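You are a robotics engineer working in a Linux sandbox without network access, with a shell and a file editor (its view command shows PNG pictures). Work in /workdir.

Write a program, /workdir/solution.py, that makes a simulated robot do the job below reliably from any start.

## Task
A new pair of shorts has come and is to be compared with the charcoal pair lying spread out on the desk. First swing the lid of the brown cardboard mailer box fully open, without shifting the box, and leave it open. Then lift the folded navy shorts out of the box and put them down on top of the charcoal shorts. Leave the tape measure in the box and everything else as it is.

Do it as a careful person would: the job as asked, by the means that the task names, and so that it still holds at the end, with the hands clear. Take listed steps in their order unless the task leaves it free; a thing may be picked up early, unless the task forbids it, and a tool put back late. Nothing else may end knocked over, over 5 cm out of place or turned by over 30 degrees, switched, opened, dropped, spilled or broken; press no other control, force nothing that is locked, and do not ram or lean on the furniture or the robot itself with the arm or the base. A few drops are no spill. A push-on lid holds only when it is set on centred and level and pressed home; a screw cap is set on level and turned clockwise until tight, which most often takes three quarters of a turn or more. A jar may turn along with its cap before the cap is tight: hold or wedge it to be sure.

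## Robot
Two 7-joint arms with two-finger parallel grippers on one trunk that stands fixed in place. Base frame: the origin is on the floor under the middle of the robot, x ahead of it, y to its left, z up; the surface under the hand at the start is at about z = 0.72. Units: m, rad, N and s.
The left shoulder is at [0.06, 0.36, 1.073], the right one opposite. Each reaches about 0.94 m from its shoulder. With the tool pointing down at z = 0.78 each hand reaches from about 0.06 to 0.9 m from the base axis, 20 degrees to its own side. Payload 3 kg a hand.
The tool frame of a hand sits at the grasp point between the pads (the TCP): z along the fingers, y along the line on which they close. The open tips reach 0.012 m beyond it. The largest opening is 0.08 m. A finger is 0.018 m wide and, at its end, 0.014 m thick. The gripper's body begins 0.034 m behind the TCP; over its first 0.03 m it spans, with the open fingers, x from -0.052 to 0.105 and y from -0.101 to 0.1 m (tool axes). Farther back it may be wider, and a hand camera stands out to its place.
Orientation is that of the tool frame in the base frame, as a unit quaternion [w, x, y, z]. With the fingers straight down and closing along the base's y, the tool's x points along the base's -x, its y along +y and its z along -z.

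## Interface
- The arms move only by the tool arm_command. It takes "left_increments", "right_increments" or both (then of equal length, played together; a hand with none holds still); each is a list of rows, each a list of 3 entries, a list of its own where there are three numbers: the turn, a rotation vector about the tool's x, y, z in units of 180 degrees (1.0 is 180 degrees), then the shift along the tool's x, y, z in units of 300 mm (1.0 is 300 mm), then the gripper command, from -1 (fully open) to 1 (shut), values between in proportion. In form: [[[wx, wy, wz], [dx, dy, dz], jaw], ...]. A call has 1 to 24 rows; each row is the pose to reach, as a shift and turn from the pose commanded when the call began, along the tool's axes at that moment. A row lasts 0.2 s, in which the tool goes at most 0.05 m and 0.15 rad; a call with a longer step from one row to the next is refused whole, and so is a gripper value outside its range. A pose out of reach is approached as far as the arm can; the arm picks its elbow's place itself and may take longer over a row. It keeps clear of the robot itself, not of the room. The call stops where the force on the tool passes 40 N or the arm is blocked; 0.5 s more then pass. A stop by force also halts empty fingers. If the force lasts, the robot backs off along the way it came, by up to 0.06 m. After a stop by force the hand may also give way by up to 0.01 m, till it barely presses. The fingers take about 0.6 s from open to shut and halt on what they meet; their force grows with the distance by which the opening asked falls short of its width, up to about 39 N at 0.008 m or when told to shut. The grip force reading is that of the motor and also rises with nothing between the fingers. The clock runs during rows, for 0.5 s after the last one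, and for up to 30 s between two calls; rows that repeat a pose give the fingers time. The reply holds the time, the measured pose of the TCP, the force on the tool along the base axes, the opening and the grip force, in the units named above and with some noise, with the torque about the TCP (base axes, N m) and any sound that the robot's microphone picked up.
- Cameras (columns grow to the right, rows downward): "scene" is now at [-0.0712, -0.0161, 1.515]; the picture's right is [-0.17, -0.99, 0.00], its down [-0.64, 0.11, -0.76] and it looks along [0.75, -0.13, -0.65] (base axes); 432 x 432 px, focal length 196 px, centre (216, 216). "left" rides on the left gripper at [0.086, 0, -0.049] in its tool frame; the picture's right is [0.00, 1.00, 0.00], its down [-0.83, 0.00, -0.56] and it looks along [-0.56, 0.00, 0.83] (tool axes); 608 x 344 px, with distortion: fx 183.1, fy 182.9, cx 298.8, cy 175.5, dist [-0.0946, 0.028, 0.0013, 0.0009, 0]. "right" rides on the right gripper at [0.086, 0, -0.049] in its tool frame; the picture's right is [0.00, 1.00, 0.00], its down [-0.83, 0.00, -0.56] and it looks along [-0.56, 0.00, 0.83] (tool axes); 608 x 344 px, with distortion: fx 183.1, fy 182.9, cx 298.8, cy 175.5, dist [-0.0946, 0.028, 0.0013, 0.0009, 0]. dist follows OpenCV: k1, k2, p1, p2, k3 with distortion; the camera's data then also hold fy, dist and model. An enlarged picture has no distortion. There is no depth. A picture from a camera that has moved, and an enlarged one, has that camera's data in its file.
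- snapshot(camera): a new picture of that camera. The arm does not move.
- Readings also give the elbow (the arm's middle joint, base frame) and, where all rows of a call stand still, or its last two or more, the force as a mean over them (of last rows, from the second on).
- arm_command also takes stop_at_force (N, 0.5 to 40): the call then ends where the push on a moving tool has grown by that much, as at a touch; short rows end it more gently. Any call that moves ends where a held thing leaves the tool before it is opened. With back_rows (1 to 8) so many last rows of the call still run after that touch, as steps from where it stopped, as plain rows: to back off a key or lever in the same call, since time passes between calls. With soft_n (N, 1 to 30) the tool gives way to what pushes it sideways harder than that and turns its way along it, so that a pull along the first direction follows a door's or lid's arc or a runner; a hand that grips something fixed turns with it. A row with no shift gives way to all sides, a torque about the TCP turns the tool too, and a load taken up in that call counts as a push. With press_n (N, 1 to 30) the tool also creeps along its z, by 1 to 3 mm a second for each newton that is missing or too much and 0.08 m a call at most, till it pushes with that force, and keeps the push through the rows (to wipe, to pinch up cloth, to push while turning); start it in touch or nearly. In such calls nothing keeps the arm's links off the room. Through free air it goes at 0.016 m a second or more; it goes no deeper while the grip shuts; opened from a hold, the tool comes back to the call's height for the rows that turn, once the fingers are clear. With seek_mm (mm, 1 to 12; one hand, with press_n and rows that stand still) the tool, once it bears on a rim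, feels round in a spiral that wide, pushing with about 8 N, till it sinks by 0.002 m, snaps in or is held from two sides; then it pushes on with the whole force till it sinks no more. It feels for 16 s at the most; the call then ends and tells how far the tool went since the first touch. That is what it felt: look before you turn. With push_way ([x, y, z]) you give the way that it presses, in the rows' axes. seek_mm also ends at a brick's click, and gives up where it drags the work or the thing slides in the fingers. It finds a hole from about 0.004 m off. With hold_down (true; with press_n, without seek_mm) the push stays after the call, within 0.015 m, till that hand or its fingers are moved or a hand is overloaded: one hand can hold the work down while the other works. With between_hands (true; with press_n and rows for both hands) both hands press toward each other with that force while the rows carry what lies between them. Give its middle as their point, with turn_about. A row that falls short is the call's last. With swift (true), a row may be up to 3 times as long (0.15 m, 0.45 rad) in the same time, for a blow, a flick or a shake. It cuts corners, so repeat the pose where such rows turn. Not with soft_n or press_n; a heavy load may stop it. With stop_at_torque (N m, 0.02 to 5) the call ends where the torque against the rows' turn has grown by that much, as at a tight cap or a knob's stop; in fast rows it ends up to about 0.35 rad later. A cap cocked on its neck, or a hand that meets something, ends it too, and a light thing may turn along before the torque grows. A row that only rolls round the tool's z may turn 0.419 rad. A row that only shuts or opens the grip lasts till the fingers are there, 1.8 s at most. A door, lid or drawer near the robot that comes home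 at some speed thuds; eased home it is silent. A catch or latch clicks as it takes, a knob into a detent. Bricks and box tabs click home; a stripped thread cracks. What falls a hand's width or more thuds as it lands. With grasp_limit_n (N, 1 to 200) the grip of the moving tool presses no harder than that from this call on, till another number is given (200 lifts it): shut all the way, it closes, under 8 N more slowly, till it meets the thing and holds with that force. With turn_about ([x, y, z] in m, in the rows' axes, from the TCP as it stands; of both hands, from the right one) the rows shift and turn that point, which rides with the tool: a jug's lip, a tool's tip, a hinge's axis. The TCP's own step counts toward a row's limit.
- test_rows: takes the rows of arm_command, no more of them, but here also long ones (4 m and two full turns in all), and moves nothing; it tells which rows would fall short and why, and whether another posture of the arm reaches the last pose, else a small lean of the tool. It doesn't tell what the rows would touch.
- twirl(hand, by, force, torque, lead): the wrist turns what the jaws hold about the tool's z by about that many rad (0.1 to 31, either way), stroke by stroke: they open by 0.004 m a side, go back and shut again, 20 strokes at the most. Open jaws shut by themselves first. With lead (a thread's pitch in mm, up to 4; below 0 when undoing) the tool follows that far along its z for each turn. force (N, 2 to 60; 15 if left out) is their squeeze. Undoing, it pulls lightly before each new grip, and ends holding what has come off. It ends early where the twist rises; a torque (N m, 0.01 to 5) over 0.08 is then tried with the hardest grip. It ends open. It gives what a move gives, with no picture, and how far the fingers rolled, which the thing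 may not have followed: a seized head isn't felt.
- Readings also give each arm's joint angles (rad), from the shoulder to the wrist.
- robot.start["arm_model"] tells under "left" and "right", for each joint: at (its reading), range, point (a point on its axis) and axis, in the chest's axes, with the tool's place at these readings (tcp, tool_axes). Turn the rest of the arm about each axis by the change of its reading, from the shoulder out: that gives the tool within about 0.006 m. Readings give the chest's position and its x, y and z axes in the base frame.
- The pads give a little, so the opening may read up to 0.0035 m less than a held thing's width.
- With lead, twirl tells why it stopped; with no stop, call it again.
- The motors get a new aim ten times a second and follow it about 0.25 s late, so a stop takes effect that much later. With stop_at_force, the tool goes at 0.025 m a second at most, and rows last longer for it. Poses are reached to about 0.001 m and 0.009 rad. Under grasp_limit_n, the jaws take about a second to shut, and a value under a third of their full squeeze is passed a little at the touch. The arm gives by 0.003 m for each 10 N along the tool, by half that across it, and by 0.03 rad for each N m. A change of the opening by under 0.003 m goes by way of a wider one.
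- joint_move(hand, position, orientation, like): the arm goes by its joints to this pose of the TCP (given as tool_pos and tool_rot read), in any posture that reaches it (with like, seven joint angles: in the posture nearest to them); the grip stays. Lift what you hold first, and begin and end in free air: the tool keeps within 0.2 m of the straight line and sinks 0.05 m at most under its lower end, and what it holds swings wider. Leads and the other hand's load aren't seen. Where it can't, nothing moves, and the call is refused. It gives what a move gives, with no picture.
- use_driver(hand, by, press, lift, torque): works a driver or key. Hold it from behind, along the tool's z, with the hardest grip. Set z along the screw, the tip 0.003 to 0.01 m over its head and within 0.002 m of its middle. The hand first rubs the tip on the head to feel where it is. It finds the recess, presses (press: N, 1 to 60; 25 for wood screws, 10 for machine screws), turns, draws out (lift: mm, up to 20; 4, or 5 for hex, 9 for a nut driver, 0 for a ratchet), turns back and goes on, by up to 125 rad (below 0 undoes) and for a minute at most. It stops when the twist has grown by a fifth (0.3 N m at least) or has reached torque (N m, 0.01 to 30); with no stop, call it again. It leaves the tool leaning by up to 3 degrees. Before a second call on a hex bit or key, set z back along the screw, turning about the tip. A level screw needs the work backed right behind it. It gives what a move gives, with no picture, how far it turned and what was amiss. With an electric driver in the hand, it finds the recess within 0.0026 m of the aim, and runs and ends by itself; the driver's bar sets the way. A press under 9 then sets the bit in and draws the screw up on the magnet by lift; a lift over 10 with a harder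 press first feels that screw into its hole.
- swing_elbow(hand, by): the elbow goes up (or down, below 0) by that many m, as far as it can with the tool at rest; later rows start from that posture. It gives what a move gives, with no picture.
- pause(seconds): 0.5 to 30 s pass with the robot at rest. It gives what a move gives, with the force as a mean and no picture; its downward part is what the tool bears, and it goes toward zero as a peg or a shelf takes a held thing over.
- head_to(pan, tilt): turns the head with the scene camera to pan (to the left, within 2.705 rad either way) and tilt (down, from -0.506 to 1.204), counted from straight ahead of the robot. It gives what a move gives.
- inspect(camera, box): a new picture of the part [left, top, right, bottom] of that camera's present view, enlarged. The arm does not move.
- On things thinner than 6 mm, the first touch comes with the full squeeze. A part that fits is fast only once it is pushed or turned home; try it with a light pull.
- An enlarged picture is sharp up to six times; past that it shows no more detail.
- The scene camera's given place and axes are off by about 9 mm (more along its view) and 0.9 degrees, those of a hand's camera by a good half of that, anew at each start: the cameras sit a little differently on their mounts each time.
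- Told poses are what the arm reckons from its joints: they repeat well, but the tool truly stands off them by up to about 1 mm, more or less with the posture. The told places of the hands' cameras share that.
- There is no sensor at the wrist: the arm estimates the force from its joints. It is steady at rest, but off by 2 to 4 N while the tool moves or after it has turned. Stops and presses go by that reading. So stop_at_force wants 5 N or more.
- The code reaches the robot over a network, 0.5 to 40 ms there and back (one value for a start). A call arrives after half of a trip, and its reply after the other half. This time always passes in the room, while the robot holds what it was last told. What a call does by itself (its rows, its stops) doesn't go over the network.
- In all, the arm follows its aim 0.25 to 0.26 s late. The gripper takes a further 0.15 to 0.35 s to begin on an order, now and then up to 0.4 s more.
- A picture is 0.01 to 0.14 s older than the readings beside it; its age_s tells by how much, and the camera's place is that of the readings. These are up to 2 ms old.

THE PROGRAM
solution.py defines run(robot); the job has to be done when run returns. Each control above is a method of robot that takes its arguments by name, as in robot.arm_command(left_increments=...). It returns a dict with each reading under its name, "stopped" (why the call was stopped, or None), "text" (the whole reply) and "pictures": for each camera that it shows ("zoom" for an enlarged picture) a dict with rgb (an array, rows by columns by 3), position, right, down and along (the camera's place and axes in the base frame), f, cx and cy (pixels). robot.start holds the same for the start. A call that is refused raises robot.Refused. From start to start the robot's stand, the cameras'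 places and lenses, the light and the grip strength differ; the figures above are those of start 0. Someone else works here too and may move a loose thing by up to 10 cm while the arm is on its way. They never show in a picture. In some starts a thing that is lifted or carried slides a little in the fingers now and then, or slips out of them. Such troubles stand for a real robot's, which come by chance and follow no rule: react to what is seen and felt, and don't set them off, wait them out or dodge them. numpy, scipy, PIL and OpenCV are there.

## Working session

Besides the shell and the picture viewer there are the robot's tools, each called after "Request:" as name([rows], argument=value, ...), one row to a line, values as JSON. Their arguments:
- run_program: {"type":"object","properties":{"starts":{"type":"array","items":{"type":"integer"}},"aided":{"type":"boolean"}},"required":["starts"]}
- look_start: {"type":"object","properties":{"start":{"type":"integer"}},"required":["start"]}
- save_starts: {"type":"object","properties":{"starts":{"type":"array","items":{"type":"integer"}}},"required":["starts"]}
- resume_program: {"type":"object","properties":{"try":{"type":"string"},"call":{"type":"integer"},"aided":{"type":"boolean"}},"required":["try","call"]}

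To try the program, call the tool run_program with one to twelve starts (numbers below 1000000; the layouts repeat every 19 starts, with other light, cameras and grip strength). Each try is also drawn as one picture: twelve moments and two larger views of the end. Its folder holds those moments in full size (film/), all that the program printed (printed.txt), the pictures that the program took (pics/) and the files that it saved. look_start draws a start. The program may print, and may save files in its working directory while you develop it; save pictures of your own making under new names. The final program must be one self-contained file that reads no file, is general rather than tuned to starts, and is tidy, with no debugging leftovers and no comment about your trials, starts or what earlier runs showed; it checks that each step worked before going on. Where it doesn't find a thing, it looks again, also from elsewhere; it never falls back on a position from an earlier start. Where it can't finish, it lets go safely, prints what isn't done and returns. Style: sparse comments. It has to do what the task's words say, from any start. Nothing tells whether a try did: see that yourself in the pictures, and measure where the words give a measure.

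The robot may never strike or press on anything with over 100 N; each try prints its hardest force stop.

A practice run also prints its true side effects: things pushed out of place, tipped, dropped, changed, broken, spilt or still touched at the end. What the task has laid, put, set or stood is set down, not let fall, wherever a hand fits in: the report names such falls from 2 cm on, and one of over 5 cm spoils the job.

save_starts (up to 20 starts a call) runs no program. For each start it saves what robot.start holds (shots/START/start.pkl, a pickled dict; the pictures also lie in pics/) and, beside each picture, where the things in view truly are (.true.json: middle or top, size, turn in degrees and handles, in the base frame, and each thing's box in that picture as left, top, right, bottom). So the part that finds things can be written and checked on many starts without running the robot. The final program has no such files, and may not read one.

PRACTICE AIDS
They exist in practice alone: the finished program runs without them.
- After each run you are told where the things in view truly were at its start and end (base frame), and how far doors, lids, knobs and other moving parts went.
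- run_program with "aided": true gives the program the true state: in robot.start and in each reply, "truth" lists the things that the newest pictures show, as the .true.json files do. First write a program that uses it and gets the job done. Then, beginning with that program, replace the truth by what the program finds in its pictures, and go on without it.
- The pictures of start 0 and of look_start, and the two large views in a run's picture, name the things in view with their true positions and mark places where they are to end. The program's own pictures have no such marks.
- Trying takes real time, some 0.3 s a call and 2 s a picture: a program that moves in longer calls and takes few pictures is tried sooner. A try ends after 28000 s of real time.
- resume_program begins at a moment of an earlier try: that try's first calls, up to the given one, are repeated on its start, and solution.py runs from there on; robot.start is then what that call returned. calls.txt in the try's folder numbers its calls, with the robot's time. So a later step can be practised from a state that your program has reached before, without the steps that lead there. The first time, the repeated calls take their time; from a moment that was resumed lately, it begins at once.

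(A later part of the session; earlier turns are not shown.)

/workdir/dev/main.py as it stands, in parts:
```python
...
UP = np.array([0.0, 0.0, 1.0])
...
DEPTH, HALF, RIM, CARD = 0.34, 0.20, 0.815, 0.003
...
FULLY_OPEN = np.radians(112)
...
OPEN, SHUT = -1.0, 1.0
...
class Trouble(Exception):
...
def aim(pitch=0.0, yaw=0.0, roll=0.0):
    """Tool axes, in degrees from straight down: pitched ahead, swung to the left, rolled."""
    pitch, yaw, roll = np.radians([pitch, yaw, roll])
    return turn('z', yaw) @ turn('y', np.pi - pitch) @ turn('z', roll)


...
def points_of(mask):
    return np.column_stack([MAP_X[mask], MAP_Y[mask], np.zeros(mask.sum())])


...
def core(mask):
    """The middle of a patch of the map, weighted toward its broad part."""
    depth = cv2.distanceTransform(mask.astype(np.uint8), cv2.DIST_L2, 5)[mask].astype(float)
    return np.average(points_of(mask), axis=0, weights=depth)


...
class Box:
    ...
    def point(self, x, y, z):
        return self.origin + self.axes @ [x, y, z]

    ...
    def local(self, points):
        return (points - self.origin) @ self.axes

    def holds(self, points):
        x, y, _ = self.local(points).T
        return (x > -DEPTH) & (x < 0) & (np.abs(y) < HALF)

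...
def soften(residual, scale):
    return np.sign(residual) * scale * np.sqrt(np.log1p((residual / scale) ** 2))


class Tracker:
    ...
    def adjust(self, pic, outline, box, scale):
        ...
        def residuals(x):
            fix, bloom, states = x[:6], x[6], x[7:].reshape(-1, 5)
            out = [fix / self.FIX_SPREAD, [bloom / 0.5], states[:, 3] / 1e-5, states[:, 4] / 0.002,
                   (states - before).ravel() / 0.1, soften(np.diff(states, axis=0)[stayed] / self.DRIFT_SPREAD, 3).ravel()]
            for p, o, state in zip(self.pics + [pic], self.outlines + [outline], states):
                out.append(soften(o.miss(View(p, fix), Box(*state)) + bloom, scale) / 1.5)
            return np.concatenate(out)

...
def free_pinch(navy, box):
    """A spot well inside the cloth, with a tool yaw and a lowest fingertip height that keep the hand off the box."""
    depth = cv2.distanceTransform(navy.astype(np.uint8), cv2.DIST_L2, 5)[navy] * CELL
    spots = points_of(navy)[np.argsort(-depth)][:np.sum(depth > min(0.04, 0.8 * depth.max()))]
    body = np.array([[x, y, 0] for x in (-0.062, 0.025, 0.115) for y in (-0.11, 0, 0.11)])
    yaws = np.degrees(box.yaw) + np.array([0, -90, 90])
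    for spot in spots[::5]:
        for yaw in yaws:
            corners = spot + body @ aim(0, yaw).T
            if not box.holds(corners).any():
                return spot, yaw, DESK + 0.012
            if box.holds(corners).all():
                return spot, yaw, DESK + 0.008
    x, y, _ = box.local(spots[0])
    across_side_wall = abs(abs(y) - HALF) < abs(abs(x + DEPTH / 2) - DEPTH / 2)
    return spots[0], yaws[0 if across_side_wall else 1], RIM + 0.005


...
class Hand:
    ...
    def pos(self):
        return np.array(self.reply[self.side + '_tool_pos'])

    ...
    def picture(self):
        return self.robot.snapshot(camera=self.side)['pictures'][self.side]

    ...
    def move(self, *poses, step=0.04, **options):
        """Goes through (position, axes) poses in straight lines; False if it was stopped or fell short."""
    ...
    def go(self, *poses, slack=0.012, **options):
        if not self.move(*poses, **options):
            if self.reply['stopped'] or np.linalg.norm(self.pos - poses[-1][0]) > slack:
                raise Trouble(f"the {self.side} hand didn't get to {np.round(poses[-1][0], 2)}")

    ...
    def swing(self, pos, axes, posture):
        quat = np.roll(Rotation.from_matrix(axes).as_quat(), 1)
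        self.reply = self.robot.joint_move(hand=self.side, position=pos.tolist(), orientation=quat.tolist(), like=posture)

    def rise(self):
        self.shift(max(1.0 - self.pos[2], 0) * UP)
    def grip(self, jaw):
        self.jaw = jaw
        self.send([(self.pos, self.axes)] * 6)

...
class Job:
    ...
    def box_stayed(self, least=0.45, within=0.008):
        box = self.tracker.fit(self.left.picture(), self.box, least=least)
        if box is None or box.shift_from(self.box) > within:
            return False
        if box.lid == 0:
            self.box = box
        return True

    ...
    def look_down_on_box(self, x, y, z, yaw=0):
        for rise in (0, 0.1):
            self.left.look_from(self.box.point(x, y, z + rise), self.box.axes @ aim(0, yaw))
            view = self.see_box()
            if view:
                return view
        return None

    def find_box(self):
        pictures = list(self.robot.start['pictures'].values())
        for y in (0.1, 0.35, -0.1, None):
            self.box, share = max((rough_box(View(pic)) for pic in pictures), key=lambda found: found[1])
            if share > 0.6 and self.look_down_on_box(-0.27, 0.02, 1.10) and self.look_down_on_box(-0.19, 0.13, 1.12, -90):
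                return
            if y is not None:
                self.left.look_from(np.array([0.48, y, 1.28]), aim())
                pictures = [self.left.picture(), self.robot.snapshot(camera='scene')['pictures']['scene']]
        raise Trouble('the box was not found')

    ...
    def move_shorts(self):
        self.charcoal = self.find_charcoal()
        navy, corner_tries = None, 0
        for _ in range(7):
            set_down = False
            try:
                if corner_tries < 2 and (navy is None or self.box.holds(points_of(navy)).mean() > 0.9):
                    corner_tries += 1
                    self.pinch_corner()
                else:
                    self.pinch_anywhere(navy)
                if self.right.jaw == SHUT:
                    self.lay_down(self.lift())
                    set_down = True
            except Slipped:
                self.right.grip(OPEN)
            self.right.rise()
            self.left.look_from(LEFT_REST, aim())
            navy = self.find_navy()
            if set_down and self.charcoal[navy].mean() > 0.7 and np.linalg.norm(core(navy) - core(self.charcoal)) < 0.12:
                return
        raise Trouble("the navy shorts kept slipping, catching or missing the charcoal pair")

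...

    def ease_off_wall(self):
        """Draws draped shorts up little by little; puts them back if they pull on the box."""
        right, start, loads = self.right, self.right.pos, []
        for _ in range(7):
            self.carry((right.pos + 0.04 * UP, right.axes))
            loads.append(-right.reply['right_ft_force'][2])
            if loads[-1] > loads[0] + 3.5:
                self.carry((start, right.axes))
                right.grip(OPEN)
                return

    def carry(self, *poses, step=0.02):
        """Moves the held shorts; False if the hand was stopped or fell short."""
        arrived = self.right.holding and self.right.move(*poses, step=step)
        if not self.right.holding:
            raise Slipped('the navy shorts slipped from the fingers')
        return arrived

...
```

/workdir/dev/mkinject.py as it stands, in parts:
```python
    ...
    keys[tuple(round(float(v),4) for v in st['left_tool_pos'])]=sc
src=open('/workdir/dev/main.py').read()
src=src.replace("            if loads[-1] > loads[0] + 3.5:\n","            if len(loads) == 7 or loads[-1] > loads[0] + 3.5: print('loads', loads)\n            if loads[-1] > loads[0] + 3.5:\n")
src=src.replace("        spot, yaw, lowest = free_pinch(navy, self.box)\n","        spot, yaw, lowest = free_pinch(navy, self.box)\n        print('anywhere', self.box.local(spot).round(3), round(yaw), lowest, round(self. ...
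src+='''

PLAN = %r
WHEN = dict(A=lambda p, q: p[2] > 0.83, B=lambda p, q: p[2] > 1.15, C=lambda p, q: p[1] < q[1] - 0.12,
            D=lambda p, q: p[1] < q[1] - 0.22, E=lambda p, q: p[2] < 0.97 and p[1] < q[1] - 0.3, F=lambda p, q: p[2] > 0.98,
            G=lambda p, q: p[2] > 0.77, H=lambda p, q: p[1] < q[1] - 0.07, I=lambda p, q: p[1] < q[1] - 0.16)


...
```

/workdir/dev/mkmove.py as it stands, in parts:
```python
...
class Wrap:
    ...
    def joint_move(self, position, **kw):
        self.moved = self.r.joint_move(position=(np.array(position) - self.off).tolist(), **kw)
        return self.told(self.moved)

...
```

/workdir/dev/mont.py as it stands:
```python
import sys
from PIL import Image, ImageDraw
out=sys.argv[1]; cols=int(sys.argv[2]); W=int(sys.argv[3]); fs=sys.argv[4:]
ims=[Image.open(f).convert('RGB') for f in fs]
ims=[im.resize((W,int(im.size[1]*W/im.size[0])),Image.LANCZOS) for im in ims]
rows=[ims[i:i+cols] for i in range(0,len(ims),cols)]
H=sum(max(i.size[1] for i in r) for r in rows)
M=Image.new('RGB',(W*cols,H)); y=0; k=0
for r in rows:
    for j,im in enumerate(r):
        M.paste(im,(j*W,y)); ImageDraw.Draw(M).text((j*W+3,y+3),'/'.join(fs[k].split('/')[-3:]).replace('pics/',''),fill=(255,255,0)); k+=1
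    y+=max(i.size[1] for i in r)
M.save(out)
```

Request:
run_program(starts=[9,14])

```text
start 9: the program ran to its end; ended at 134 s after 72 calls; force stops 0; side effects: none; picture: runs/026_start9/film.png
truly, at the start (base frame, m): mailer lid middle [0.627, 0.05, 0.812], turned to -0.0 degrees (shut 0.0, open 112.0); charcoal shorts middle [0.739, -0.533, 0.723], its own corners (two of the hem, then the upper outer ends) [[0.495, -0.848, 0.722], [0.672, -0.356, 0.726], [0.975, -0.331, 0.722], [0.975, -0.73, 0.724]], the middle of its top edge [0.974, -0.53, 0.729], 100% lying open
truly, at the end (base frame, m): mailer lid middle [0.892, 0.048, 0.995], turned to 112.0 degrees (shut 0.0, open 112.0); navy shorts middle [0.742, -0.548, 0.749], its own corners (two of the hem, then the upper outer ends) [[0.858, -0.369, 0.726], [0.794, -0.372, 0.726], [0.671, -0.439, 0.725], [0.649, -0.444, 0.736]], the middle of its top edge [0.683, -0.553, 0.724], 26% lying open; charcoal shorts middle [0.739, -0.533, 0.723], its own corners (two of the hem, then the upper outer ends) [[0.495, -0.848, 0.722], [0.672, -0.356, 0.726], [0.975, -0.331, 0.722], [0.975, -0.73, 0.723]], the middle of its top edge [0.974, -0.53, 0.729], 100% lying open
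truly, parts that move: mailer lid turns from 0 (shut) to 112 (open) degrees: -0 at the start, -0 to 112 on the way, 112 at the end; wide desk drawer slides from 0 (shut) to 328 (open) mm: 0 at the start, 0 to 0 on the way, 0 at the end; back pocket zip slides from 0 (shut) to 112 (open) mm: 0 at the start, 0 to 0 on the way, 0 at the end; right top desk drawer slides from 0 (shut) to 367 (open) mm: 0 at the start, 0 to 0 on the way, 0 at the end
scenario left 5 [ 0.03 -0.05  0.  ]
jump None [array([-0.   , -0.001,  0.   ]), array([ 0.   , -0.001, -0.   ])]

start 14: the program ran to its end; ended at 132 s after 72 calls; force stops 0; side effects: none; picture: runs/026_start14/film.png
truly, at the start (base frame, m): mailer lid middle [0.577, 0.05, 0.812], turned to -0.0 degrees (shut 0.0, open 112.0); charcoal shorts middle [0.689, -0.533, 0.723], its own corners (two of the hem, then the upper outer ends) [[0.445, -0.848, 0.722], [0.622, -0.356, 0.726], [0.925, -0.331, 0.722], [0.925, -0.729, 0.724]], the middle of its top edge [0.925, -0.53, 0.729], 100% lying open
truly, at the end (base frame, m): mailer lid middle [0.841, 0.049, 0.995], turned to 112.0 degrees (shut 0.0, open 112.0); navy shorts middle [0.704, -0.535, 0.742], its own corners (two of the hem, then the upper outer ends) [[0.837, -0.365, 0.726], [0.779, -0.352, 0.726], [0.602, -0.417, 0.725], [0.621, -0.42, 0.739]], the middle of its top edge [0.599, -0.534, 0.721], 31% lying open; charcoal shorts middle [0.689, -0.533, 0.723], its own corners (two of the hem, then the upper outer ends) [[0.445, -0.848, 0.722], [0.622, -0.356, 0.726], [0.925, -0.331, 0.722], [0.925, -0.729, 0.723]], the middle of its top edge [0.924, -0.53, 0.729], 100% lying open
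truly, parts that move: mailer lid turns from 0 (shut) to 112 (open) degrees: -0 at the start, -0 to 112 on the way, 112 at the end
scenario left 5 [-0.02  0.05  0.  ]
jump None [array([ 0.   ,  0.001, -0.   ]), array([ 0., -0.,  0.])]
```

```bash
cd /workdir && grep -c wall_stayed dev/main.py && python3 - <<'E'
s=open('dev/mkinject.py').read()
if 'H=lambda' not in s:
    s=s.replace("G=lambda p, q: p[2] > 0.77)","G=lambda p, q: p[2] > 0.77, H=lambda p, q: p[1] < q[1] - 0.07, I=lambda p, q: p[1] < q[1] - 0.16)")
    s=s.replace("src=open('/workdir/dev/main.py').read()\n","""src=open('/workdir/dev/main.py').read()
src=src.replace("            if loads[-1] > loads[0] + 3.5:\\n","            if len(loads) == 7 or loads[-1] > loads[0] + 3.5: print('loads', loads)\\n            if loads[-1] > loads[0] + 3.5:\\n")
src=src.replace("        spot, yaw, lowest = free_pinch(navy, self.box)\\n","        spot, yaw, lowest = free_pinch(navy, self.box)\\n        print('anywhere', self.box.local(spot).round(3), round(yaw), lowest, round(self.box.holds(points_of(navy)).mean(), 2))\\n")
""")
    open('dev/mkinject.py','w').write(s)
E
python3 dev/mkinject.py 2:C 15:C 16:H 17:I && python3 -c "import solution; print(solution.PLAN)"; grep -c "print('loads'\|print('anywhere'" solution.py
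```

```text
2
{(0.5626, 0.2127, 1.3279): 'C', (0.465, 0.1385, 1.3424): 'C', (0.464, 0.1394, 1.3644): 'H', (0.4718, 0.1131, 1.3479): 'I'}
2
```

Request:
run_program(starts=[2,15,16,17])

```text
start 2: the program ran to its end; ended at 300 s after 146 calls; force stops 0; side effects: none; picture: runs/027_start2/film.png
truly, at the start (base frame, m): mailer lid middle [0.577, 0.05, 0.812], turned to -0.0 degrees (shut 0.0, open 112.0); charcoal shorts middle [0.689, -0.533, 0.723], its own corners (two of the hem, then the upper outer ends) [[0.445, -0.848, 0.722], [0.622, -0.356, 0.726], [0.925, -0.331, 0.722], [0.925, -0.73, 0.724]], the middle of its top edge [0.924, -0.53, 0.729], 100% lying open
truly, at the end (base frame, m): mailer lid middle [0.814, 0.035, 0.995], turned to 112.0 degrees (shut 0.0, open 112.0); navy shorts middle [0.621, -0.155, 0.783], its own corners (two of the hem, then the upper outer ends) [[0.73, -0.133, 0.737], [0.606, -0.174, 0.722], [0.558, -0.145, 0.754], [0.57, -0.083, 0.725]], the middle of its top edge [0.465, -0.121, 0.733], 20% lying open; charcoal shorts middle [0.688, -0.533, 0.723], its own corners (two of the hem, then the upper outer ends) [[0.445, -0.848, 0.722], [0.622, -0.356, 0.726], [0.925, -0.331, 0.722], [0.925, -0.73, 0.723]], the middle of its top edge [0.924, -0.53, 0.729], 100% lying open
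truly, parts that move: mailer lid turns from 0 (shut) to 112 (open) degrees: -0 at the start, -0 to 112 on the way, 112 at the end
scenario ['C']
anywhere [-0.118 -0.265 -0.001] 90 0.732 0.44
loads [-0.4, 0.8, 1.5, 4.7]
anywhere [-0.111 -0.267 -0.001] 87 0.732 0.44
loads [2.3, 0.8, 2.5, 2.0, 5.4, 6.0]
anywhere [-0.098 -0.265 -0.001] 85 0.732 0.4
anywhere [-0.057 -0.209 -0.001] -5 0.82 0.42
anywhere [-0.054 -0.209 -0.001] -5 0.82 0.42
anywhere [-0.034 -0.203 -0.001] -5 0.82 0.42
Not done: lay the navy shorts on the charcoal pair; check the box at the end (the navy shorts kept slipping, catching or missing the charcoal pair).

start 15: the program ran to its end; ended at 366 s after 212 calls; force stops 0; side effects: mouse was pushed out of place; mailer was pushed out of place; pen cup was pushed out of place; return card was pushed out of place; picture: runs/027_start15/film.png
truly, at the start (base frame, m): mailer lid middle [0.627, 0.05, 0.812], turned to -0.0 degrees (shut 0.0, open 112.0); charcoal shorts middle [0.739, -0.533, 0.723], its own corners (two of the hem, then the upper outer ends) [[0.495, -0.848, 0.722], [0.672, -0.356, 0.726], [0.975, -0.331, 0.722], [0.975, -0.729, 0.724]], the middle of its top edge [0.975, -0.53, 0.729], 100% lying open
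truly, at the end (base frame, m): mailer lid middle [0.93, -0.273, 0.876], turned to 16.7 degrees (shut 0.0, open 112.0); navy shorts middle [0.794, -0.515, 0.786], its own corners (two of the hem, then the upper outer ends) [[0.75, -0.647, 0.725], [0.861, -0.462, 0.797], [0.791, -0.375, 0.729], [0.695, -0.44, 0.783]], the middle of its top edge [0.736, -0.426, 0.753], 26% lying open; charcoal shorts middle [0.739, -0.595, 0.725], its own corners (two of the hem, then the upper outer ends) [[0.481, -0.855, 0.722], [0.675, -0.469, 0.73], [0.949, -0.478, 0.724], [0.969, -0.775, 0.722]], the middle of its top edge [0.97, -0.579, 0.729], 78% lying open; tape measure middle [0.756, -0.38, 0.759], turned -110.0 degrees; mailer box middle [0.95, -0.28, 0.777], turned -110.0 degrees; return card middle [0.761, 0.15, 0.72], its own corners [[0.696, 0.185, 0.72], [0.761, 0.076, 0.72], [0.826, 0.115, 0.72], [0.761, 0.224, 0.72]], 100% lying open
truly, parts that move: mailer lid turns from 0 (shut) to 112 (open) degrees: -0 at the start, -0 to 112 on the way, 16.7 at the end; wide desk drawer slides from 0 (shut) to 328 (open) mm: 0 at the start, 0 to 0 on the way, 0 at the end; right top desk drawer slides from 0 (shut) to 367 (open) mm: 0 at the start, 0 to 0 on the way, 0 at the end
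scenario ['C']
anywhere [-0.072 -0.207 -0.001] -1 0.82 0.49
loads [4.1, 3.1, 3.9, 5.4, 4.5, 4.1, 4.8]
anywhere [-0.025 -0.386 -0.001] -1 0.732 0.0
anywhere [-0.01  -0.381 -0.001] -1 0.732 0.0
anywhere [-0.005 -0.366 -0.001] -1 0.732 0.0
anywhere [-0.047 -0.567 -0.001] -1 0.732 0.0
Not done: check the box at the end (the lid didn't come open).

start 16: the program ran to its end; ended at 188 s after 99 calls; force stops 0; side effects: none; picture: runs/027_start16/film.png
truly, at the start (base frame, m): mailer lid middle [0.577, 0.0, 0.812], turned to -0.0 degrees (shut 0.0, open 112.0); charcoal shorts middle [0.688, -0.583, 0.723], its own corners (two of the hem, then the upper outer ends) [[0.445, -0.898, 0.722], [0.622, -0.406, 0.726], [0.925, -0.381, 0.722], [0.925, -0.78, 0.724]], the middle of its top edge [0.924, -0.58, 0.729], 100% lying open
truly, at the end (base frame, m): mailer lid middle [0.841, -0.001, 0.995], turned to 112.0 degrees (shut 0.0, open 112.0); navy shorts middle [0.686, -0.489, 0.758], its own corners (two of the hem, then the upper outer ends) [[0.804, -0.496, 0.726], [0.735, -0.425, 0.725], [0.604, -0.385, 0.728], [0.699, -0.414, 0.828]], the middle of its top edge [0.558, -0.375, 0.735], 26% lying open; charcoal shorts middle [0.689, -0.584, 0.723], its own corners (two of the hem, then the upper outer ends) [[0.445, -0.898, 0.722], [0.622, -0.408, 0.726], [0.924, -0.381, 0.722], [0.925, -0.78, 0.723]], the middle of its top edge [0.924, -0.58, 0.729], 100% lying open
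truly, parts that move: mailer lid turns from 0 (shut) to 112 (open) degrees: -0 at the start, -0 to 112 on the way, 112 at the end
scenario ['H']
anywhere [-0.174  0.022 -0.001] 0 0.728 1.0
anywhere [-0.134 -0.037 -0.001] -1 0.728 1.0

start 17: the program ran to its end; ended at 350 s after 168 calls; force stops 0; side effects: mailer was pushed out of place; picture: runs/027_start17/film.png
truly, at the start (base frame, m): mailer lid middle [0.577, 0.05, 0.812], turned to -0.0 degrees (shut 0.0, open 112.0); charcoal shorts middle [0.689, -0.533, 0.723], its own corners (two of the hem, then the upper outer ends) [[0.445, -0.848, 0.722], [0.622, -0.356, 0.726], [0.925, -0.331, 0.722], [0.925, -0.73, 0.724]], the middle of its top edge [0.924, -0.53, 0.729], 100% lying open
truly, at the end (base frame, m): mailer lid middle [0.892, -0.072, 0.998], turned to 112.0 degrees (shut 0.0, open 112.0); navy shorts middle [0.683, -0.292, 0.774], its own corners (two of the hem, then the upper outer ends) [[0.758, -0.259, 0.77], [0.757, -0.28, 0.724], [0.587, -0.227, 0.722], [0.542, -0.242, 0.738]], the middle of its top edge [0.598, -0.338, 0.728], 19% lying open; charcoal shorts middle [0.688, -0.533, 0.723], its own corners (two of the hem, then the upper outer ends) [[0.445, -0.848, 0.722], [0.618, -0.356, 0.726], [0.923, -0.33, 0.722], [0.925, -0.729, 0.723]], the middle of its top edge [0.924, -0.53, 0.729], 99% lying open
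truly, parts that move: mailer lid turns from 0 (shut) to 112 (open) degrees: -0 at the start, -0 to 112 on the way, 112 at the end
scenario ['I']
anywhere [-0.108 -0.283  0.   ] 90 0.732 0.12
loads [-0.4, -0.5, 1.2, 1.7, 3.5]
anywhere [-0.031 -0.279  0.   ] 84 0.732 0.11
loads [2.7, 3.1, 4.4, 5.8, 7.0]
anywhere [-0.046 -0.264  0.   ] 84 0.732 0.07
loads [2.2, 2.3, 4.5, 4.2, 5.7, 5.4, 6.7]
anywhere [-0.101 -0.269  0.   ] 85 0.732 0.17
loads [1.7, 4.4, 5.0, 7.7]
anywhere [-0.141 -0.266  0.   ] 83 0.732 0.23
loads [1.0, 2.7, 3.9, 4.7]
anywhere [-0.062 -0.265  0.   ] 79 0.732 0.13
loads [2.2, 5.6, 5.3, 5.3, 7.5]
Not done: lay the navy shorts on the charcoal pair; check the box at the end (the navy shorts kept slipping, catching or missing the charcoal pair).
```

```bash
cd /workdir && cp dev/main.py solution.py && cat >> solution.py <<'E'


def run(robot):
    job = Job(robot)
    job.box = Box(0.772, 0.049, 0, FULLY_OPEN)
    L, R = job.left, job.right
    R.jaw = SHUT
    L.go((job.box.point(-0.30, 0.05, 0.93), aim(35, -65)), slack=0.05)
    R.move((np.array([0.70, -0.17, 0.965]), R.axes), step=0.015)
    print(R.pos, R.reply['right_ft_force'])
    L.picture()
    robot.inspect(camera='left', box=[200, 110, 420, 300])
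    for goal in ([0.70, -0.08, 0.955], [0.69, -0.01, 0.93], [0.69, -0.05, 1.0]):
        R.move((np.array(goal), R.axes), step=0.015)
        print(R.pos, R.reply['right_ft_force'])
        L.picture()
E
```

```text
(no output)
```

Request:
resume_program(try="021_start2", call=62)

```text
start 2: the program ran to its end; ended at 134 s after 10 calls; force stops 0; side effects: navy shorts is still touched; picture: runs/028_start2/film.png
truly, at the start (base frame, m): mailer lid middle [0.577, 0.05, 0.812], turned to -0.0 degrees (shut 0.0, open 112.0); charcoal shorts middle [0.689, -0.533, 0.723], its own corners (two of the hem, then the upper outer ends) [[0.445, -0.848, 0.722], [0.622, -0.356, 0.726], [0.925, -0.331, 0.722], [0.925, -0.73, 0.724]], the middle of its top edge [0.924, -0.53, 0.729], 100% lying open
truly, at the end (base frame, m): mailer lid middle [0.836, 0.115, 0.995], turned to 112.0 degrees (shut 0.0, open 112.0); navy shorts middle [0.689, -0.068, 0.856], its own corners (two of the hem, then the upper outer ends) [[0.762, -0.125, 0.725], [0.743, -0.136, 0.736], [0.6, -0.049, 0.727], [0.593, -0.048, 0.738]], the middle of its top edge [0.637, -0.157, 0.794], 17% lying open; charcoal shorts middle [0.689, -0.533, 0.723], its own corners (two of the hem, then the upper outer ends) [[0.445, -0.848, 0.722], [0.622, -0.356, 0.726], [0.925, -0.331, 0.722], [0.925, -0.73, 0.723]], the middle of its top edge [0.924, -0.53, 0.729], 100% lying open; mailer box middle [0.599, 0.09, 0.767], turned -84.0 degrees; tape measure middle [0.475, -0.084, 0.757], turned -84.0 degrees; clear pen cup middle [0.987, -0.047, 0.758], turned -90.0 degrees; ink pad middle [0.975, 0.125, 0.728], turned 0.0 degrees
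truly, parts that move: mailer lid turns from 0 (shut) to 112 (open) degrees: -0 at the start, -0 to 112 on the way, 112 at the end; mouse wheel turns from 0 (shut) to 360 (open) degrees: -0 at the start, -0 to -0 on the way, -0 at the end
[ 0.6999 -0.1683  0.9639] [0.0, -0.1, -5.7]
[ 0.6998 -0.0806  0.9548] [1.0, -2.0, -4.1]
[ 0.6902 -0.0101  0.9308] [1.0, -2.0, -2.5]
[ 0.6901 -0.0499  0.9995] [0.5, -1.0, -5.1]
```

```bash
cd /workdir && d=$(ls -d runs/*_start2 | tail -1); echo $d; ls $d/pics/*.png; python3 dev/mont.py pics/m.png 2 760 $(ls $d/pics/*.png | tail -5 | grep -v scene | tail -5 | head -4)
```

```text
runs/028_start2
runs/028_start2/pics/087_left.png
runs/028_start2/pics/088_zoom.png
runs/028_start2/pics/090_left.png
runs/028_start2/pics/092_left.png
runs/028_start2/pics/094_left.png
```

View /workdir/pics/m.png

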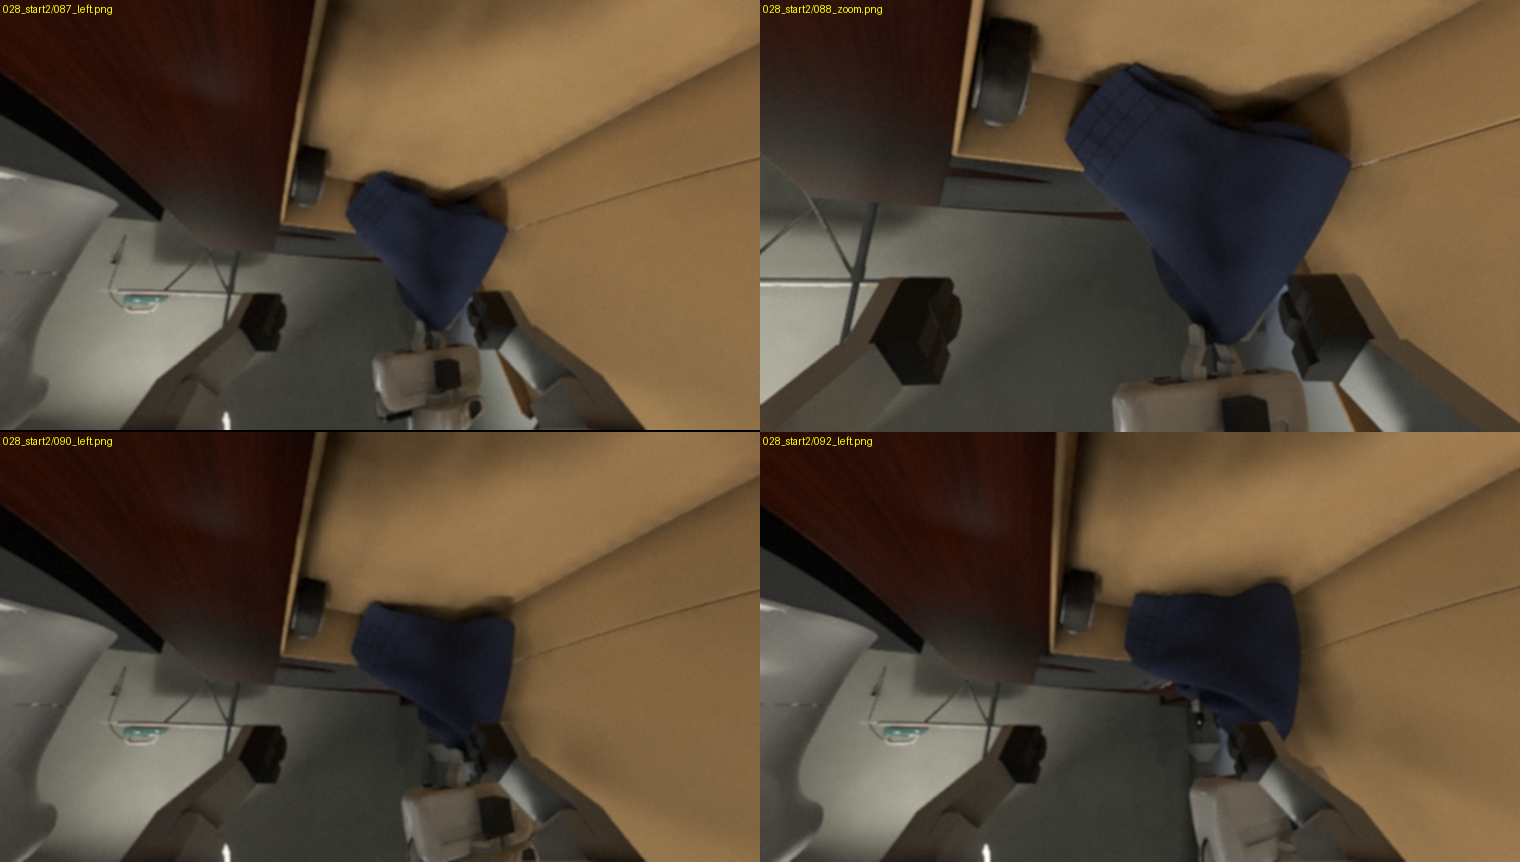

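```bash
cd /workdir && python3 - <<'E'
s=open('dev/main.py').read()
def rep(a,b):
    global s
    assert s.count(a)==1,(s.count(a),a)
    s=s.replace(a,b)
rep("[:np.sum(depth > min(0.04, 0.8 * depth.max()))]","[:np.sum(depth > 0.018)]")
rep("""    x, y, _ = box.local(spots[0])
    across_side_wall = abs(abs(y) - HALF) < abs(abs(x + DEPTH / 2) - DEPTH / 2)
    return spots[0], yaws[0 if across_side_wall else 1], RIM + 0.005
""","""    raise Trouble('the navy shorts lie where the hand has no room')
""")
old=s[s.index("    def ease_off_wall(self):"):s.index("    def carry(self, *poses")]
rep(old,'''    def ease_off_wall(self):
        """Draws draped shorts up little by little; puts them back if they take the box along."""
        right, start = self.right, self.right.pos
        for _ in range(8):
            self.carry((right.pos + 0.04 * UP, right.axes))
            if right.reply['right_ft_force'][2] < -6 or not self.box_stayed(least=0.3, within=0.016):
                self.carry((start, right.axes))
                right.grip(OPEN)
                raise Trouble('the navy shorts have caught on the box')

''')
rep("kept slipping, catching or missing the charcoal pair","kept slipping or missing the charcoal pair")
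rep("""            out = [fix / self.FIX_SPREAD, [bloom / 0.5], states[:, 3] / 1e-5, states[:, 4] / 0.002,
                   (states - before).ravel() / 0.1, soften(np.diff(states, axis=0)[stayed] / self.DRIFT_SPREAD, 3).ravel()]
""","""            drift = np.diff(states, axis=0)[stayed] / self.DRIFT_SPREAD
            out = [fix / self.FIX_SPREAD, [bloom / 0.5], states[:, 3] / 1e-5, states[:, 4] / 0.002,
                   (states - before).ravel() / 0.1, soften(drift, 3).ravel()]
""")
rep("""        self.reply = self.robot.joint_move(hand=self.side, position=pos.tolist(), orientation=quat.tolist(), like=posture)
""","""        self.reply = self.robot.joint_move(hand=self.side, position=pos.tolist(), orientation=quat.tolist(),
                                           like=posture)
""")
rep("""            if share > 0.6 and self.look_down_on_box(-0.27, 0.02, 1.10) and self.look_down_on_box(-0.19, 0.13, 1.12, -90):
""","""            if (share > 0.6 and self.look_down_on_box(-0.27, 0.02, 1.10)
                    and self.look_down_on_box(-0.19, 0.13, 1.12, yaw=-90)):
""")
rep("""            if set_down and self.charcoal[navy].mean() > 0.7 and np.linalg.norm(core(navy) - core(self.charcoal)) < 0.12:
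""","""            off_centre = np.linalg.norm(core(navy) - core(self.charcoal))
            if set_down and self.charcoal[navy].mean() > 0.7 and off_centre < 0.12:
""")
open('dev/main.py','w').write(s)
m=open('dev/mkinject.py').read()
import re
m='\n'.join(l for l in m.split('\n') if not l.startswith('src=src.replace("            if loads'))
m=m.replace("src+='''","""src=src.replace("            if right.reply['right_ft_force'][2] < -6","            print(right.reply['right_ft_force'][2], end=' ')\\n            if right.reply['right_ft_force'][2] < -6")\nsrc+='''""",1)
open('dev/mkinject.py','w').write(m)
E
awk 'length>120 {print FNR": "length}' dev/main.py; python3 dev/mkinject.py 15:C 17:I 18:D 7:BE && python3 -c "import solution; print(solution.PLAN)"
```

```text
{(0.465, 0.1385, 1.3424): 'C', (0.4718, 0.1131, 1.3479): 'I', (0.4683, 0.1273, 1.3513): 'D', (0.4758, 0.0956, 1.2949): 'BE'}
```

Request:
run_program(starts=[15,17,18,7])

```text
start 15: the program ran to its end; ended at 116 s after 63 calls; force stops 0; side effects: none; picture: runs/029_start15/film.png
truly, at the start (base frame, m): mailer lid middle [0.627, 0.05, 0.812], turned to -0.0 degrees (shut 0.0, open 112.0); charcoal shorts middle [0.739, -0.533, 0.723], its own corners (two of the hem, then the upper outer ends) [[0.495, -0.848, 0.722], [0.672, -0.356, 0.726], [0.975, -0.331, 0.722], [0.975, -0.729, 0.724]], the middle of its top edge [0.975, -0.53, 0.729], 100% lying open
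truly, at the end (base frame, m): mailer lid middle [0.892, 0.049, 0.995], turned to 112.0 degrees (shut 0.0, open 112.0); navy shorts middle [0.698, -0.128, 0.796], its own corners (two of the hem, then the upper outer ends) [[0.77, -0.145, 0.757], [0.686, -0.144, 0.76], [0.596, -0.144, 0.744], [0.607, -0.057, 0.726]], the middle of its top edge [0.548, -0.196, 0.791], 18% lying open; charcoal shorts middle [0.739, -0.533, 0.723], its own corners (two of the hem, then the upper outer ends) [[0.495, -0.848, 0.722], [0.672, -0.356, 0.726], [0.975, -0.331, 0.722], [0.975, -0.729, 0.724]], the middle of its top edge [0.975, -0.53, 0.729], 100% lying open; tape measure middle [0.512, -0.109, 0.757], turned -90.0 degrees; mailer box middle [0.653, 0.05, 0.767], turned -90.0 degrees
truly, parts that move: mailer lid turns from 0 (shut) to 112 (open) degrees: -0 at the start, -0 to 112 on the way, 112 at the end; wide desk drawer slides from 0 (shut) to 328 (open) mm: 0 at the start, 0 to 0 on the way, 0 at the end
scenario ['C']
Not done: lay the navy shorts on the charcoal pair; check the box at the end (the navy shorts lie where the hand has no room).

start 17: the program ran to its end; ended at 141 s after 75 calls; force stops 0; side effects: none; picture: runs/029_start17/film.png
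truly, at the start (base frame, m): mailer lid middle [0.577, 0.05, 0.812], turned to -0.0 degrees (shut 0.0, open 112.0); charcoal shorts middle [0.689, -0.533, 0.723], its own corners (two of the hem, then the upper outer ends) [[0.445, -0.848, 0.722], [0.622, -0.356, 0.726], [0.925, -0.331, 0.722], [0.925, -0.73, 0.724]], the middle of its top edge [0.924, -0.53, 0.729], 100% lying open
truly, at the end (base frame, m): mailer lid middle [0.844, 0.024, 0.995], turned to 112.0 degrees (shut 0.0, open 112.0); navy shorts middle [0.686, -0.215, 0.775], its own corners (two of the hem, then the upper outer ends) [[0.756, -0.202, 0.721], [0.733, -0.2, 0.721], [0.607, -0.169, 0.786], [0.568, -0.129, 0.801]], the middle of its top edge [0.533, -0.254, 0.725], 20% lying open; charcoal shorts middle [0.689, -0.533, 0.723], its own corners (two of the hem, then the upper outer ends) [[0.445, -0.848, 0.722], [0.625, -0.355, 0.726], [0.925, -0.331, 0.722], [0.925, -0.73, 0.723]], the middle of its top edge [0.925, -0.53, 0.729], 100% lying open; tape measure middle [0.459, -0.121, 0.757], turned -92.0 degrees; mailer box middle [0.605, 0.032, 0.767], turned -92.0 degrees; clear pen cup middle [0.987, -0.047, 0.758], turned -90.0 degrees; left drawstring middle [0.938, -0.465, 0.722]; wireless mouse middle [1.042, -0.154, 0.731], turned -120.0 degrees
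truly, parts that move: mailer lid turns from 0 (shut) to 112 (open) degrees: -0 at the start, -0 to 112 on the way, 112 at the end
scenario ['I']
anywhere [-0.077 -0.292 -0.   ] 90 0.732 0.13
-1.0 -2.8 -5.2 Not done: lay the navy shorts on the charcoal pair; check the box at the end (the navy shorts have caught on the box).

start 18: the program ran to its end; ended at 162 s after 83 calls; force stops 0; side effects: none; picture: runs/029_start18/film.png
truly, at the start (base frame, m): mailer lid middle [0.577, 0.05, 0.812], turned to -0.0 degrees (shut 0.0, open 112.0); charcoal shorts middle [0.689, -0.533, 0.723], its own corners (two of the hem, then the upper outer ends) [[0.445, -0.848, 0.722], [0.622, -0.356, 0.726], [0.925, -0.331, 0.722], [0.925, -0.73, 0.724]], the middle of its top edge [0.924, -0.53, 0.729], 100% lying open
truly, at the end (base frame, m): mailer lid middle [0.845, 0.047, 0.995], turned to 112.0 degrees (shut 0.0, open 112.0); navy shorts middle [0.696, -0.538, 0.752], its own corners (two of the hem, then the upper outer ends) [[0.796, -0.438, 0.725], [0.72, -0.423, 0.728], [0.744, -0.458, 0.741], [0.753, -0.456, 0.743]], the middle of its top edge [0.568, -0.439, 0.731], 23% lying open; charcoal shorts middle [0.688, -0.535, 0.723], its own corners (two of the hem, then the upper outer ends) [[0.445, -0.848, 0.722], [0.621, -0.359, 0.726], [0.922, -0.333, 0.722], [0.924, -0.73, 0.723]], the middle of its top edge [0.923, -0.532, 0.729], 99% lying open
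truly, parts that move: mailer lid turns from 0 (shut) to 112 (open) degrees: -0 at the start, -0 to 112 on the way, 112 at the end
scenario ['D']
anywhere [-0.048 -0.321 -0.001] -1 0.732 0.0

start 7: the program ran to its end; ended at 261 s after 126 calls; force stops 0; side effects: none; picture: runs/029_start7/film.png
truly, at the start (base frame, m): mailer lid middle [0.577, 0.0, 0.812], turned to -0.0 degrees (shut 0.0, open 112.0); charcoal shorts middle [0.689, -0.583, 0.723], its own corners (two of the hem, then the upper outer ends) [[0.445, -0.898, 0.722], [0.622, -0.406, 0.726], [0.925, -0.381, 0.722], [0.925, -0.779, 0.724]], the middle of its top edge [0.925, -0.58, 0.729], 100% lying open
truly, at the end (base frame, m): mailer lid middle [0.84, -0.001, 0.995], turned to 112.0 degrees (shut 0.0, open 112.0); navy shorts middle [0.716, -0.595, 0.755], its own corners (two of the hem, then the upper outer ends) [[0.834, -0.493, 0.734], [0.681, -0.401, 0.725], [0.672, -0.517, 0.755], [0.572, -0.678, 0.731]], the middle of its top edge [0.633, -0.633, 0.725], 30% lying open; charcoal shorts middle [0.689, -0.583, 0.723], its own corners (two of the hem, then the upper outer ends) [[0.445, -0.898, 0.722], [0.622, -0.406, 0.726], [0.925, -0.381, 0.722], [0.925, -0.779, 0.723]], the middle of its top edge [0.925, -0.58, 0.729], 100% lying open
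truly, parts that move: mailer lid turns from 0 (shut) to 112 (open) degrees: -0 at the start, -0 to 112 on the way, 112 at the end
scenario ['B', 'E']
anywhere [-0.194 -0.013 -0.001] 0 0.728 1.0
anywhere [-0.018 -0.437 -0.001] 0 0.732 0.0
```

```bash
cd /workdir && cp dev/main.py solution.py && python3 - <<'E'
import ast,re
s=open('solution.py').read(); t=ast.parse(s)
names=set()
for n in ast.walk(t):
    if isinstance(n,(ast.FunctionDef,ast.ClassDef)): names.add(n.name)
    if isinstance(n,ast.Name) and isinstance(n.ctx,ast.Store): names.add(n.id)
    if isinstance(n,ast.Attribute) and isinstance(n.ctx,ast.Store): names.add(n.attr)
print('used once:',[n for n in names if len(re.findall(r'\b'+n+r'\b',s))<2])
E
grep -n "DBG\|print(\|open(\|#" solution.py; sed -n '/^class Job/,/# The shorts/p' solution.py
```

```text
used once: ['run']
10:# The mailer in its own frame: origin under the middle of the hinge, x from its front to its back.
60:# ---------------------------------------------------------------- pictures
183:# ---------------------------------------------------------------- the box
270:        # The edge lies where a sharp step would hold as much light as the blurred one.
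387:# ---------------------------------------------------------------- the shorts
471:# ---------------------------------------------------------------- the hands
553:# ---------------------------------------------------------------- the job
580:    # The box
635:        # Only with the wrist flipped can the fingers reach under the flap and follow it up.
641:            # A close look isn't heeded twice if the full view shows that the box hasn't moved.
711:    # The shorts
880:        print(f"Not done: {'; '.join(job.todo)} ({trouble}).")
884:            print(f"The hands couldn't be cleared ({refusal}).")
class Job:
    def __init__(self, robot):
        self.robot = robot
        self.left, self.right = Hand(robot, 'left'), Hand(robot, 'right')
        self.tracker = Tracker()
        self.box = self.charcoal = None
        self.todo = ['open the lid', 'lay the navy shorts on the charcoal pair', 'check the box at the end']

    def do(self):
        self.right.look_from(RIGHT_REST, aim())
        self.find_box()
        for step in (self.open_lid, self.move_shorts, self.check_box):
            step()
            self.todo.pop(0)

    def let_go(self):
        right, left = self.right, self.left
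        if right.holding:
            over_box = self.box.holds(right.pos[None])[0]
            right.move((at_height(right.pos, RIM + 0.03 if over_box else DESK + 0.07), right.axes), stop_at_force=10)
        right.grip(OPEN)
        right.rise()
        left.shift(-0.06 * left.axes[:, 2], step=0.02)
        left.grip(OPEN)

    # The box

    def see_box(self, lid_free=False):
        """Updates the box from a left-hand picture, wherever near its last place it now is; gives that view."""
        pic = self.left.picture()
        guess, _ = rough_box(self.tracker.view(pic), self.box, lid_free)
        if guess.lid < 0.1:
            guess, lid_free = guess.with_lid(0), False
        box = self.tracker.fit(pic, guess, lid_free)
        self.box = box or self.box
        return self.tracker.view(pic) if box else None

    def box_stayed(self, least=0.45, within=0.008):
        box = self.tracker.fit(self.left.picture(), self.box, least=least)
        if box is None or box.shift_from(self.box) > within:
            return False
        if box.lid == 0:
            self.box = box
        return True

    def wall_stayed(self):
        """Seen level with the lid, only the foot of the wall tells where the box is."""
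        outline = Outline(self.tracker.view(self.left.picture()), self.box, 4)
        return np.sum(EDGE_POINTS[outline.index, 2] == DESK) >= 8

    def look_down_on_box(self, x, y, z, yaw=0):
        for rise in (0, 0.1):
            self.left.look_from(self.box.point(x, y, z + rise), self.box.axes @ aim(0, yaw))
            view = self.see_box()
            if view:
                return view
        return None

    def find_box(self):
        pictures = list(self.robot.start['pictures'].values())
        for y in (0.1, 0.35, -0.1, None):
            self.box, share = max((rough_box(View(pic)) for pic in pictures), key=lambda found: found[1])
            if (share > 0.6 and self.look_down_on_box(-0.27, 0.02, 1.10)
                    and self.look_down_on_box(-0.19, 0.13, 1.12, yaw=-90)):
                return
            if y is not None:
                self.left.look_from(np.array([0.48, y, 1.28]), aim())
                pictures = [self.left.picture(), self.robot.snapshot(camera='scene')['pictures']['scene']]
        raise Trouble('the box was not found')

    def face_box(self):
        for back, z in ((0.06, 1.04), (0.09, 1.14)):
            pos = self.box.point(-DEPTH - back, 0, z)
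            pos[0] = max(pos[0], 0.36)
            self.left.go((pos, self.box.axes @ aim(60, -8, -90)), slack=0.1)
            if self.see_box(lid_free=True):
                return
        raise Trouble('the box is not seen clearly')

    def open_lid(self):
        # Only with the wrist flipped can the fingers reach under the flap and follow it up.
        self.left.swing(LEFT_FLIP, aim(60, 0, -90), WRIST_FLIPPED)
        hooks, pushes, tried = 0, 0, True
        for _ in range(10):
            before = self.box
            self.face_box()
            # A close look isn't heeded twice if the full view shows that the box hasn't moved.
            sure = not tried and self.box.shift_from(before) < 0.005
            if self.box.lid > FULLY_OPEN - np.radians(2 + 1.5 * pushes):
                self.left.go((LEFT_FLIP, aim(60, 0, -90)), slack=0.05)
                self.left.swing(LEFT_REST, aim(), WRIST_STRAIGHT)
                return
            if self.box.lid > np.radians(55):
                tried = self.push_lid(sure)
                pushes += tried
            elif hooks < 4:
                tried = self.hook_lid(sure, 0.002 * hooks)
                hooks += tried
        raise Trouble("the lid didn't come open")

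    def hook_lid(self, sure, further):
        """Slips the lower fingertip under the front flap and carries the lid upright; False if the box had moved."""
        def finger_at(point, pitch, depth=0.0):
            axes = self.box.axes @ aim(pitch, 0, -90)
            return point - (TIP - depth) * axes[:, 2] - HALF_GAP * axes[:, 1], axes

        def before_wall(gap, z):
            return finger_at(self.box.point(-DEPTH - gap, 0.02, z), 60)

        def under_flap(angle, depth):
            edge = self.box.with_lid(np.radians(angle)).lid_point(-DEPTH - 0.0035, 0.02, RIM - 0.047)
            return finger_at(edge, 60 + angle / 15, depth)

        left, low, touch = self.left, RIM - FLAP - 0.008, 0.001 - further
        left.go(before_wall(0.06, 0.85), slack=0.03)
        if not (self.box_stayed() or sure):
            return False
        if not (left.move(before_wall(0.045, low), stop_at_force=20) and (sure or self.wall_stayed())):
            left.shift(0.1 * UP)
            return False
        if (left.move(before_wall(0.012, low), step=0.012)
                and left.move(before_wall(touch, low), step=0.003)
                and left.move(before_wall(touch, 0.79), step=0.006)
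                and left.move(before_wall(touch, 0.83), under_flap(14, 0.010), step=0.01)):
            left.move(*[under_flap(angle, 0.014) for angle in range(20, 91, 5)], step=0.02)
        left.shift(self.box.axes @ [-0.05, 0, -0.01 if left.pos[2] > 1 else 0], step=0.02)
        return True

    def push_lid(self, sure):
        """Eases the lid to its stop with the shut fingers; False if the box had moved."""
        def on_lid(angle, gap=0.0):
            axes = self.box.axes @ aim(np.degrees(angle) - 16, 0, -90)
            spot = self.box.with_lid(angle).lid_point(-0.24, 0.04, RIM - gap)
            return spot - TIP * axes[:, 2] - 0.0115 * axes[:, 1], axes

        left, start = self.left, min(self.box.lid, FULLY_OPEN - 0.05)
        left.go(on_lid(start, 0.13), slack=0.03)
        if not (sure or self.box_stayed(least=0.3, within=0.025)):
            return False
        left.grip(SHUT)
        arc = [on_lid(angle) for angle in np.linspace(start, FULLY_OPEN - 0.04, 6)]
        if left.move(on_lid(start, 0.02), step=0.025) and left.move(*arc, step=0.01):
            left.move(on_lid(FULLY_OPEN), step=0.003)
        left.shift(-0.1 * left.axes[:, 2])
        left.jaw = OPEN
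        return True

    def check_box(self):
        self.left.look_from(self.box.point(-0.40, 0.05, 1.12), self.box.axes @ aim(20))
        if self.see_box(lid_free=True) and self.box.lid < FULLY_OPEN - np.radians(7):
            self.open_lid()
        view = self.look_down_on_box(-0.27, 0, 1.04)
        self.left.look_from(LEFT_REST, aim())
        if not (view and tape_in_box(view, self.box)):
            raise Trouble('the tape measure is not seen in the box')

    # The shorts
```

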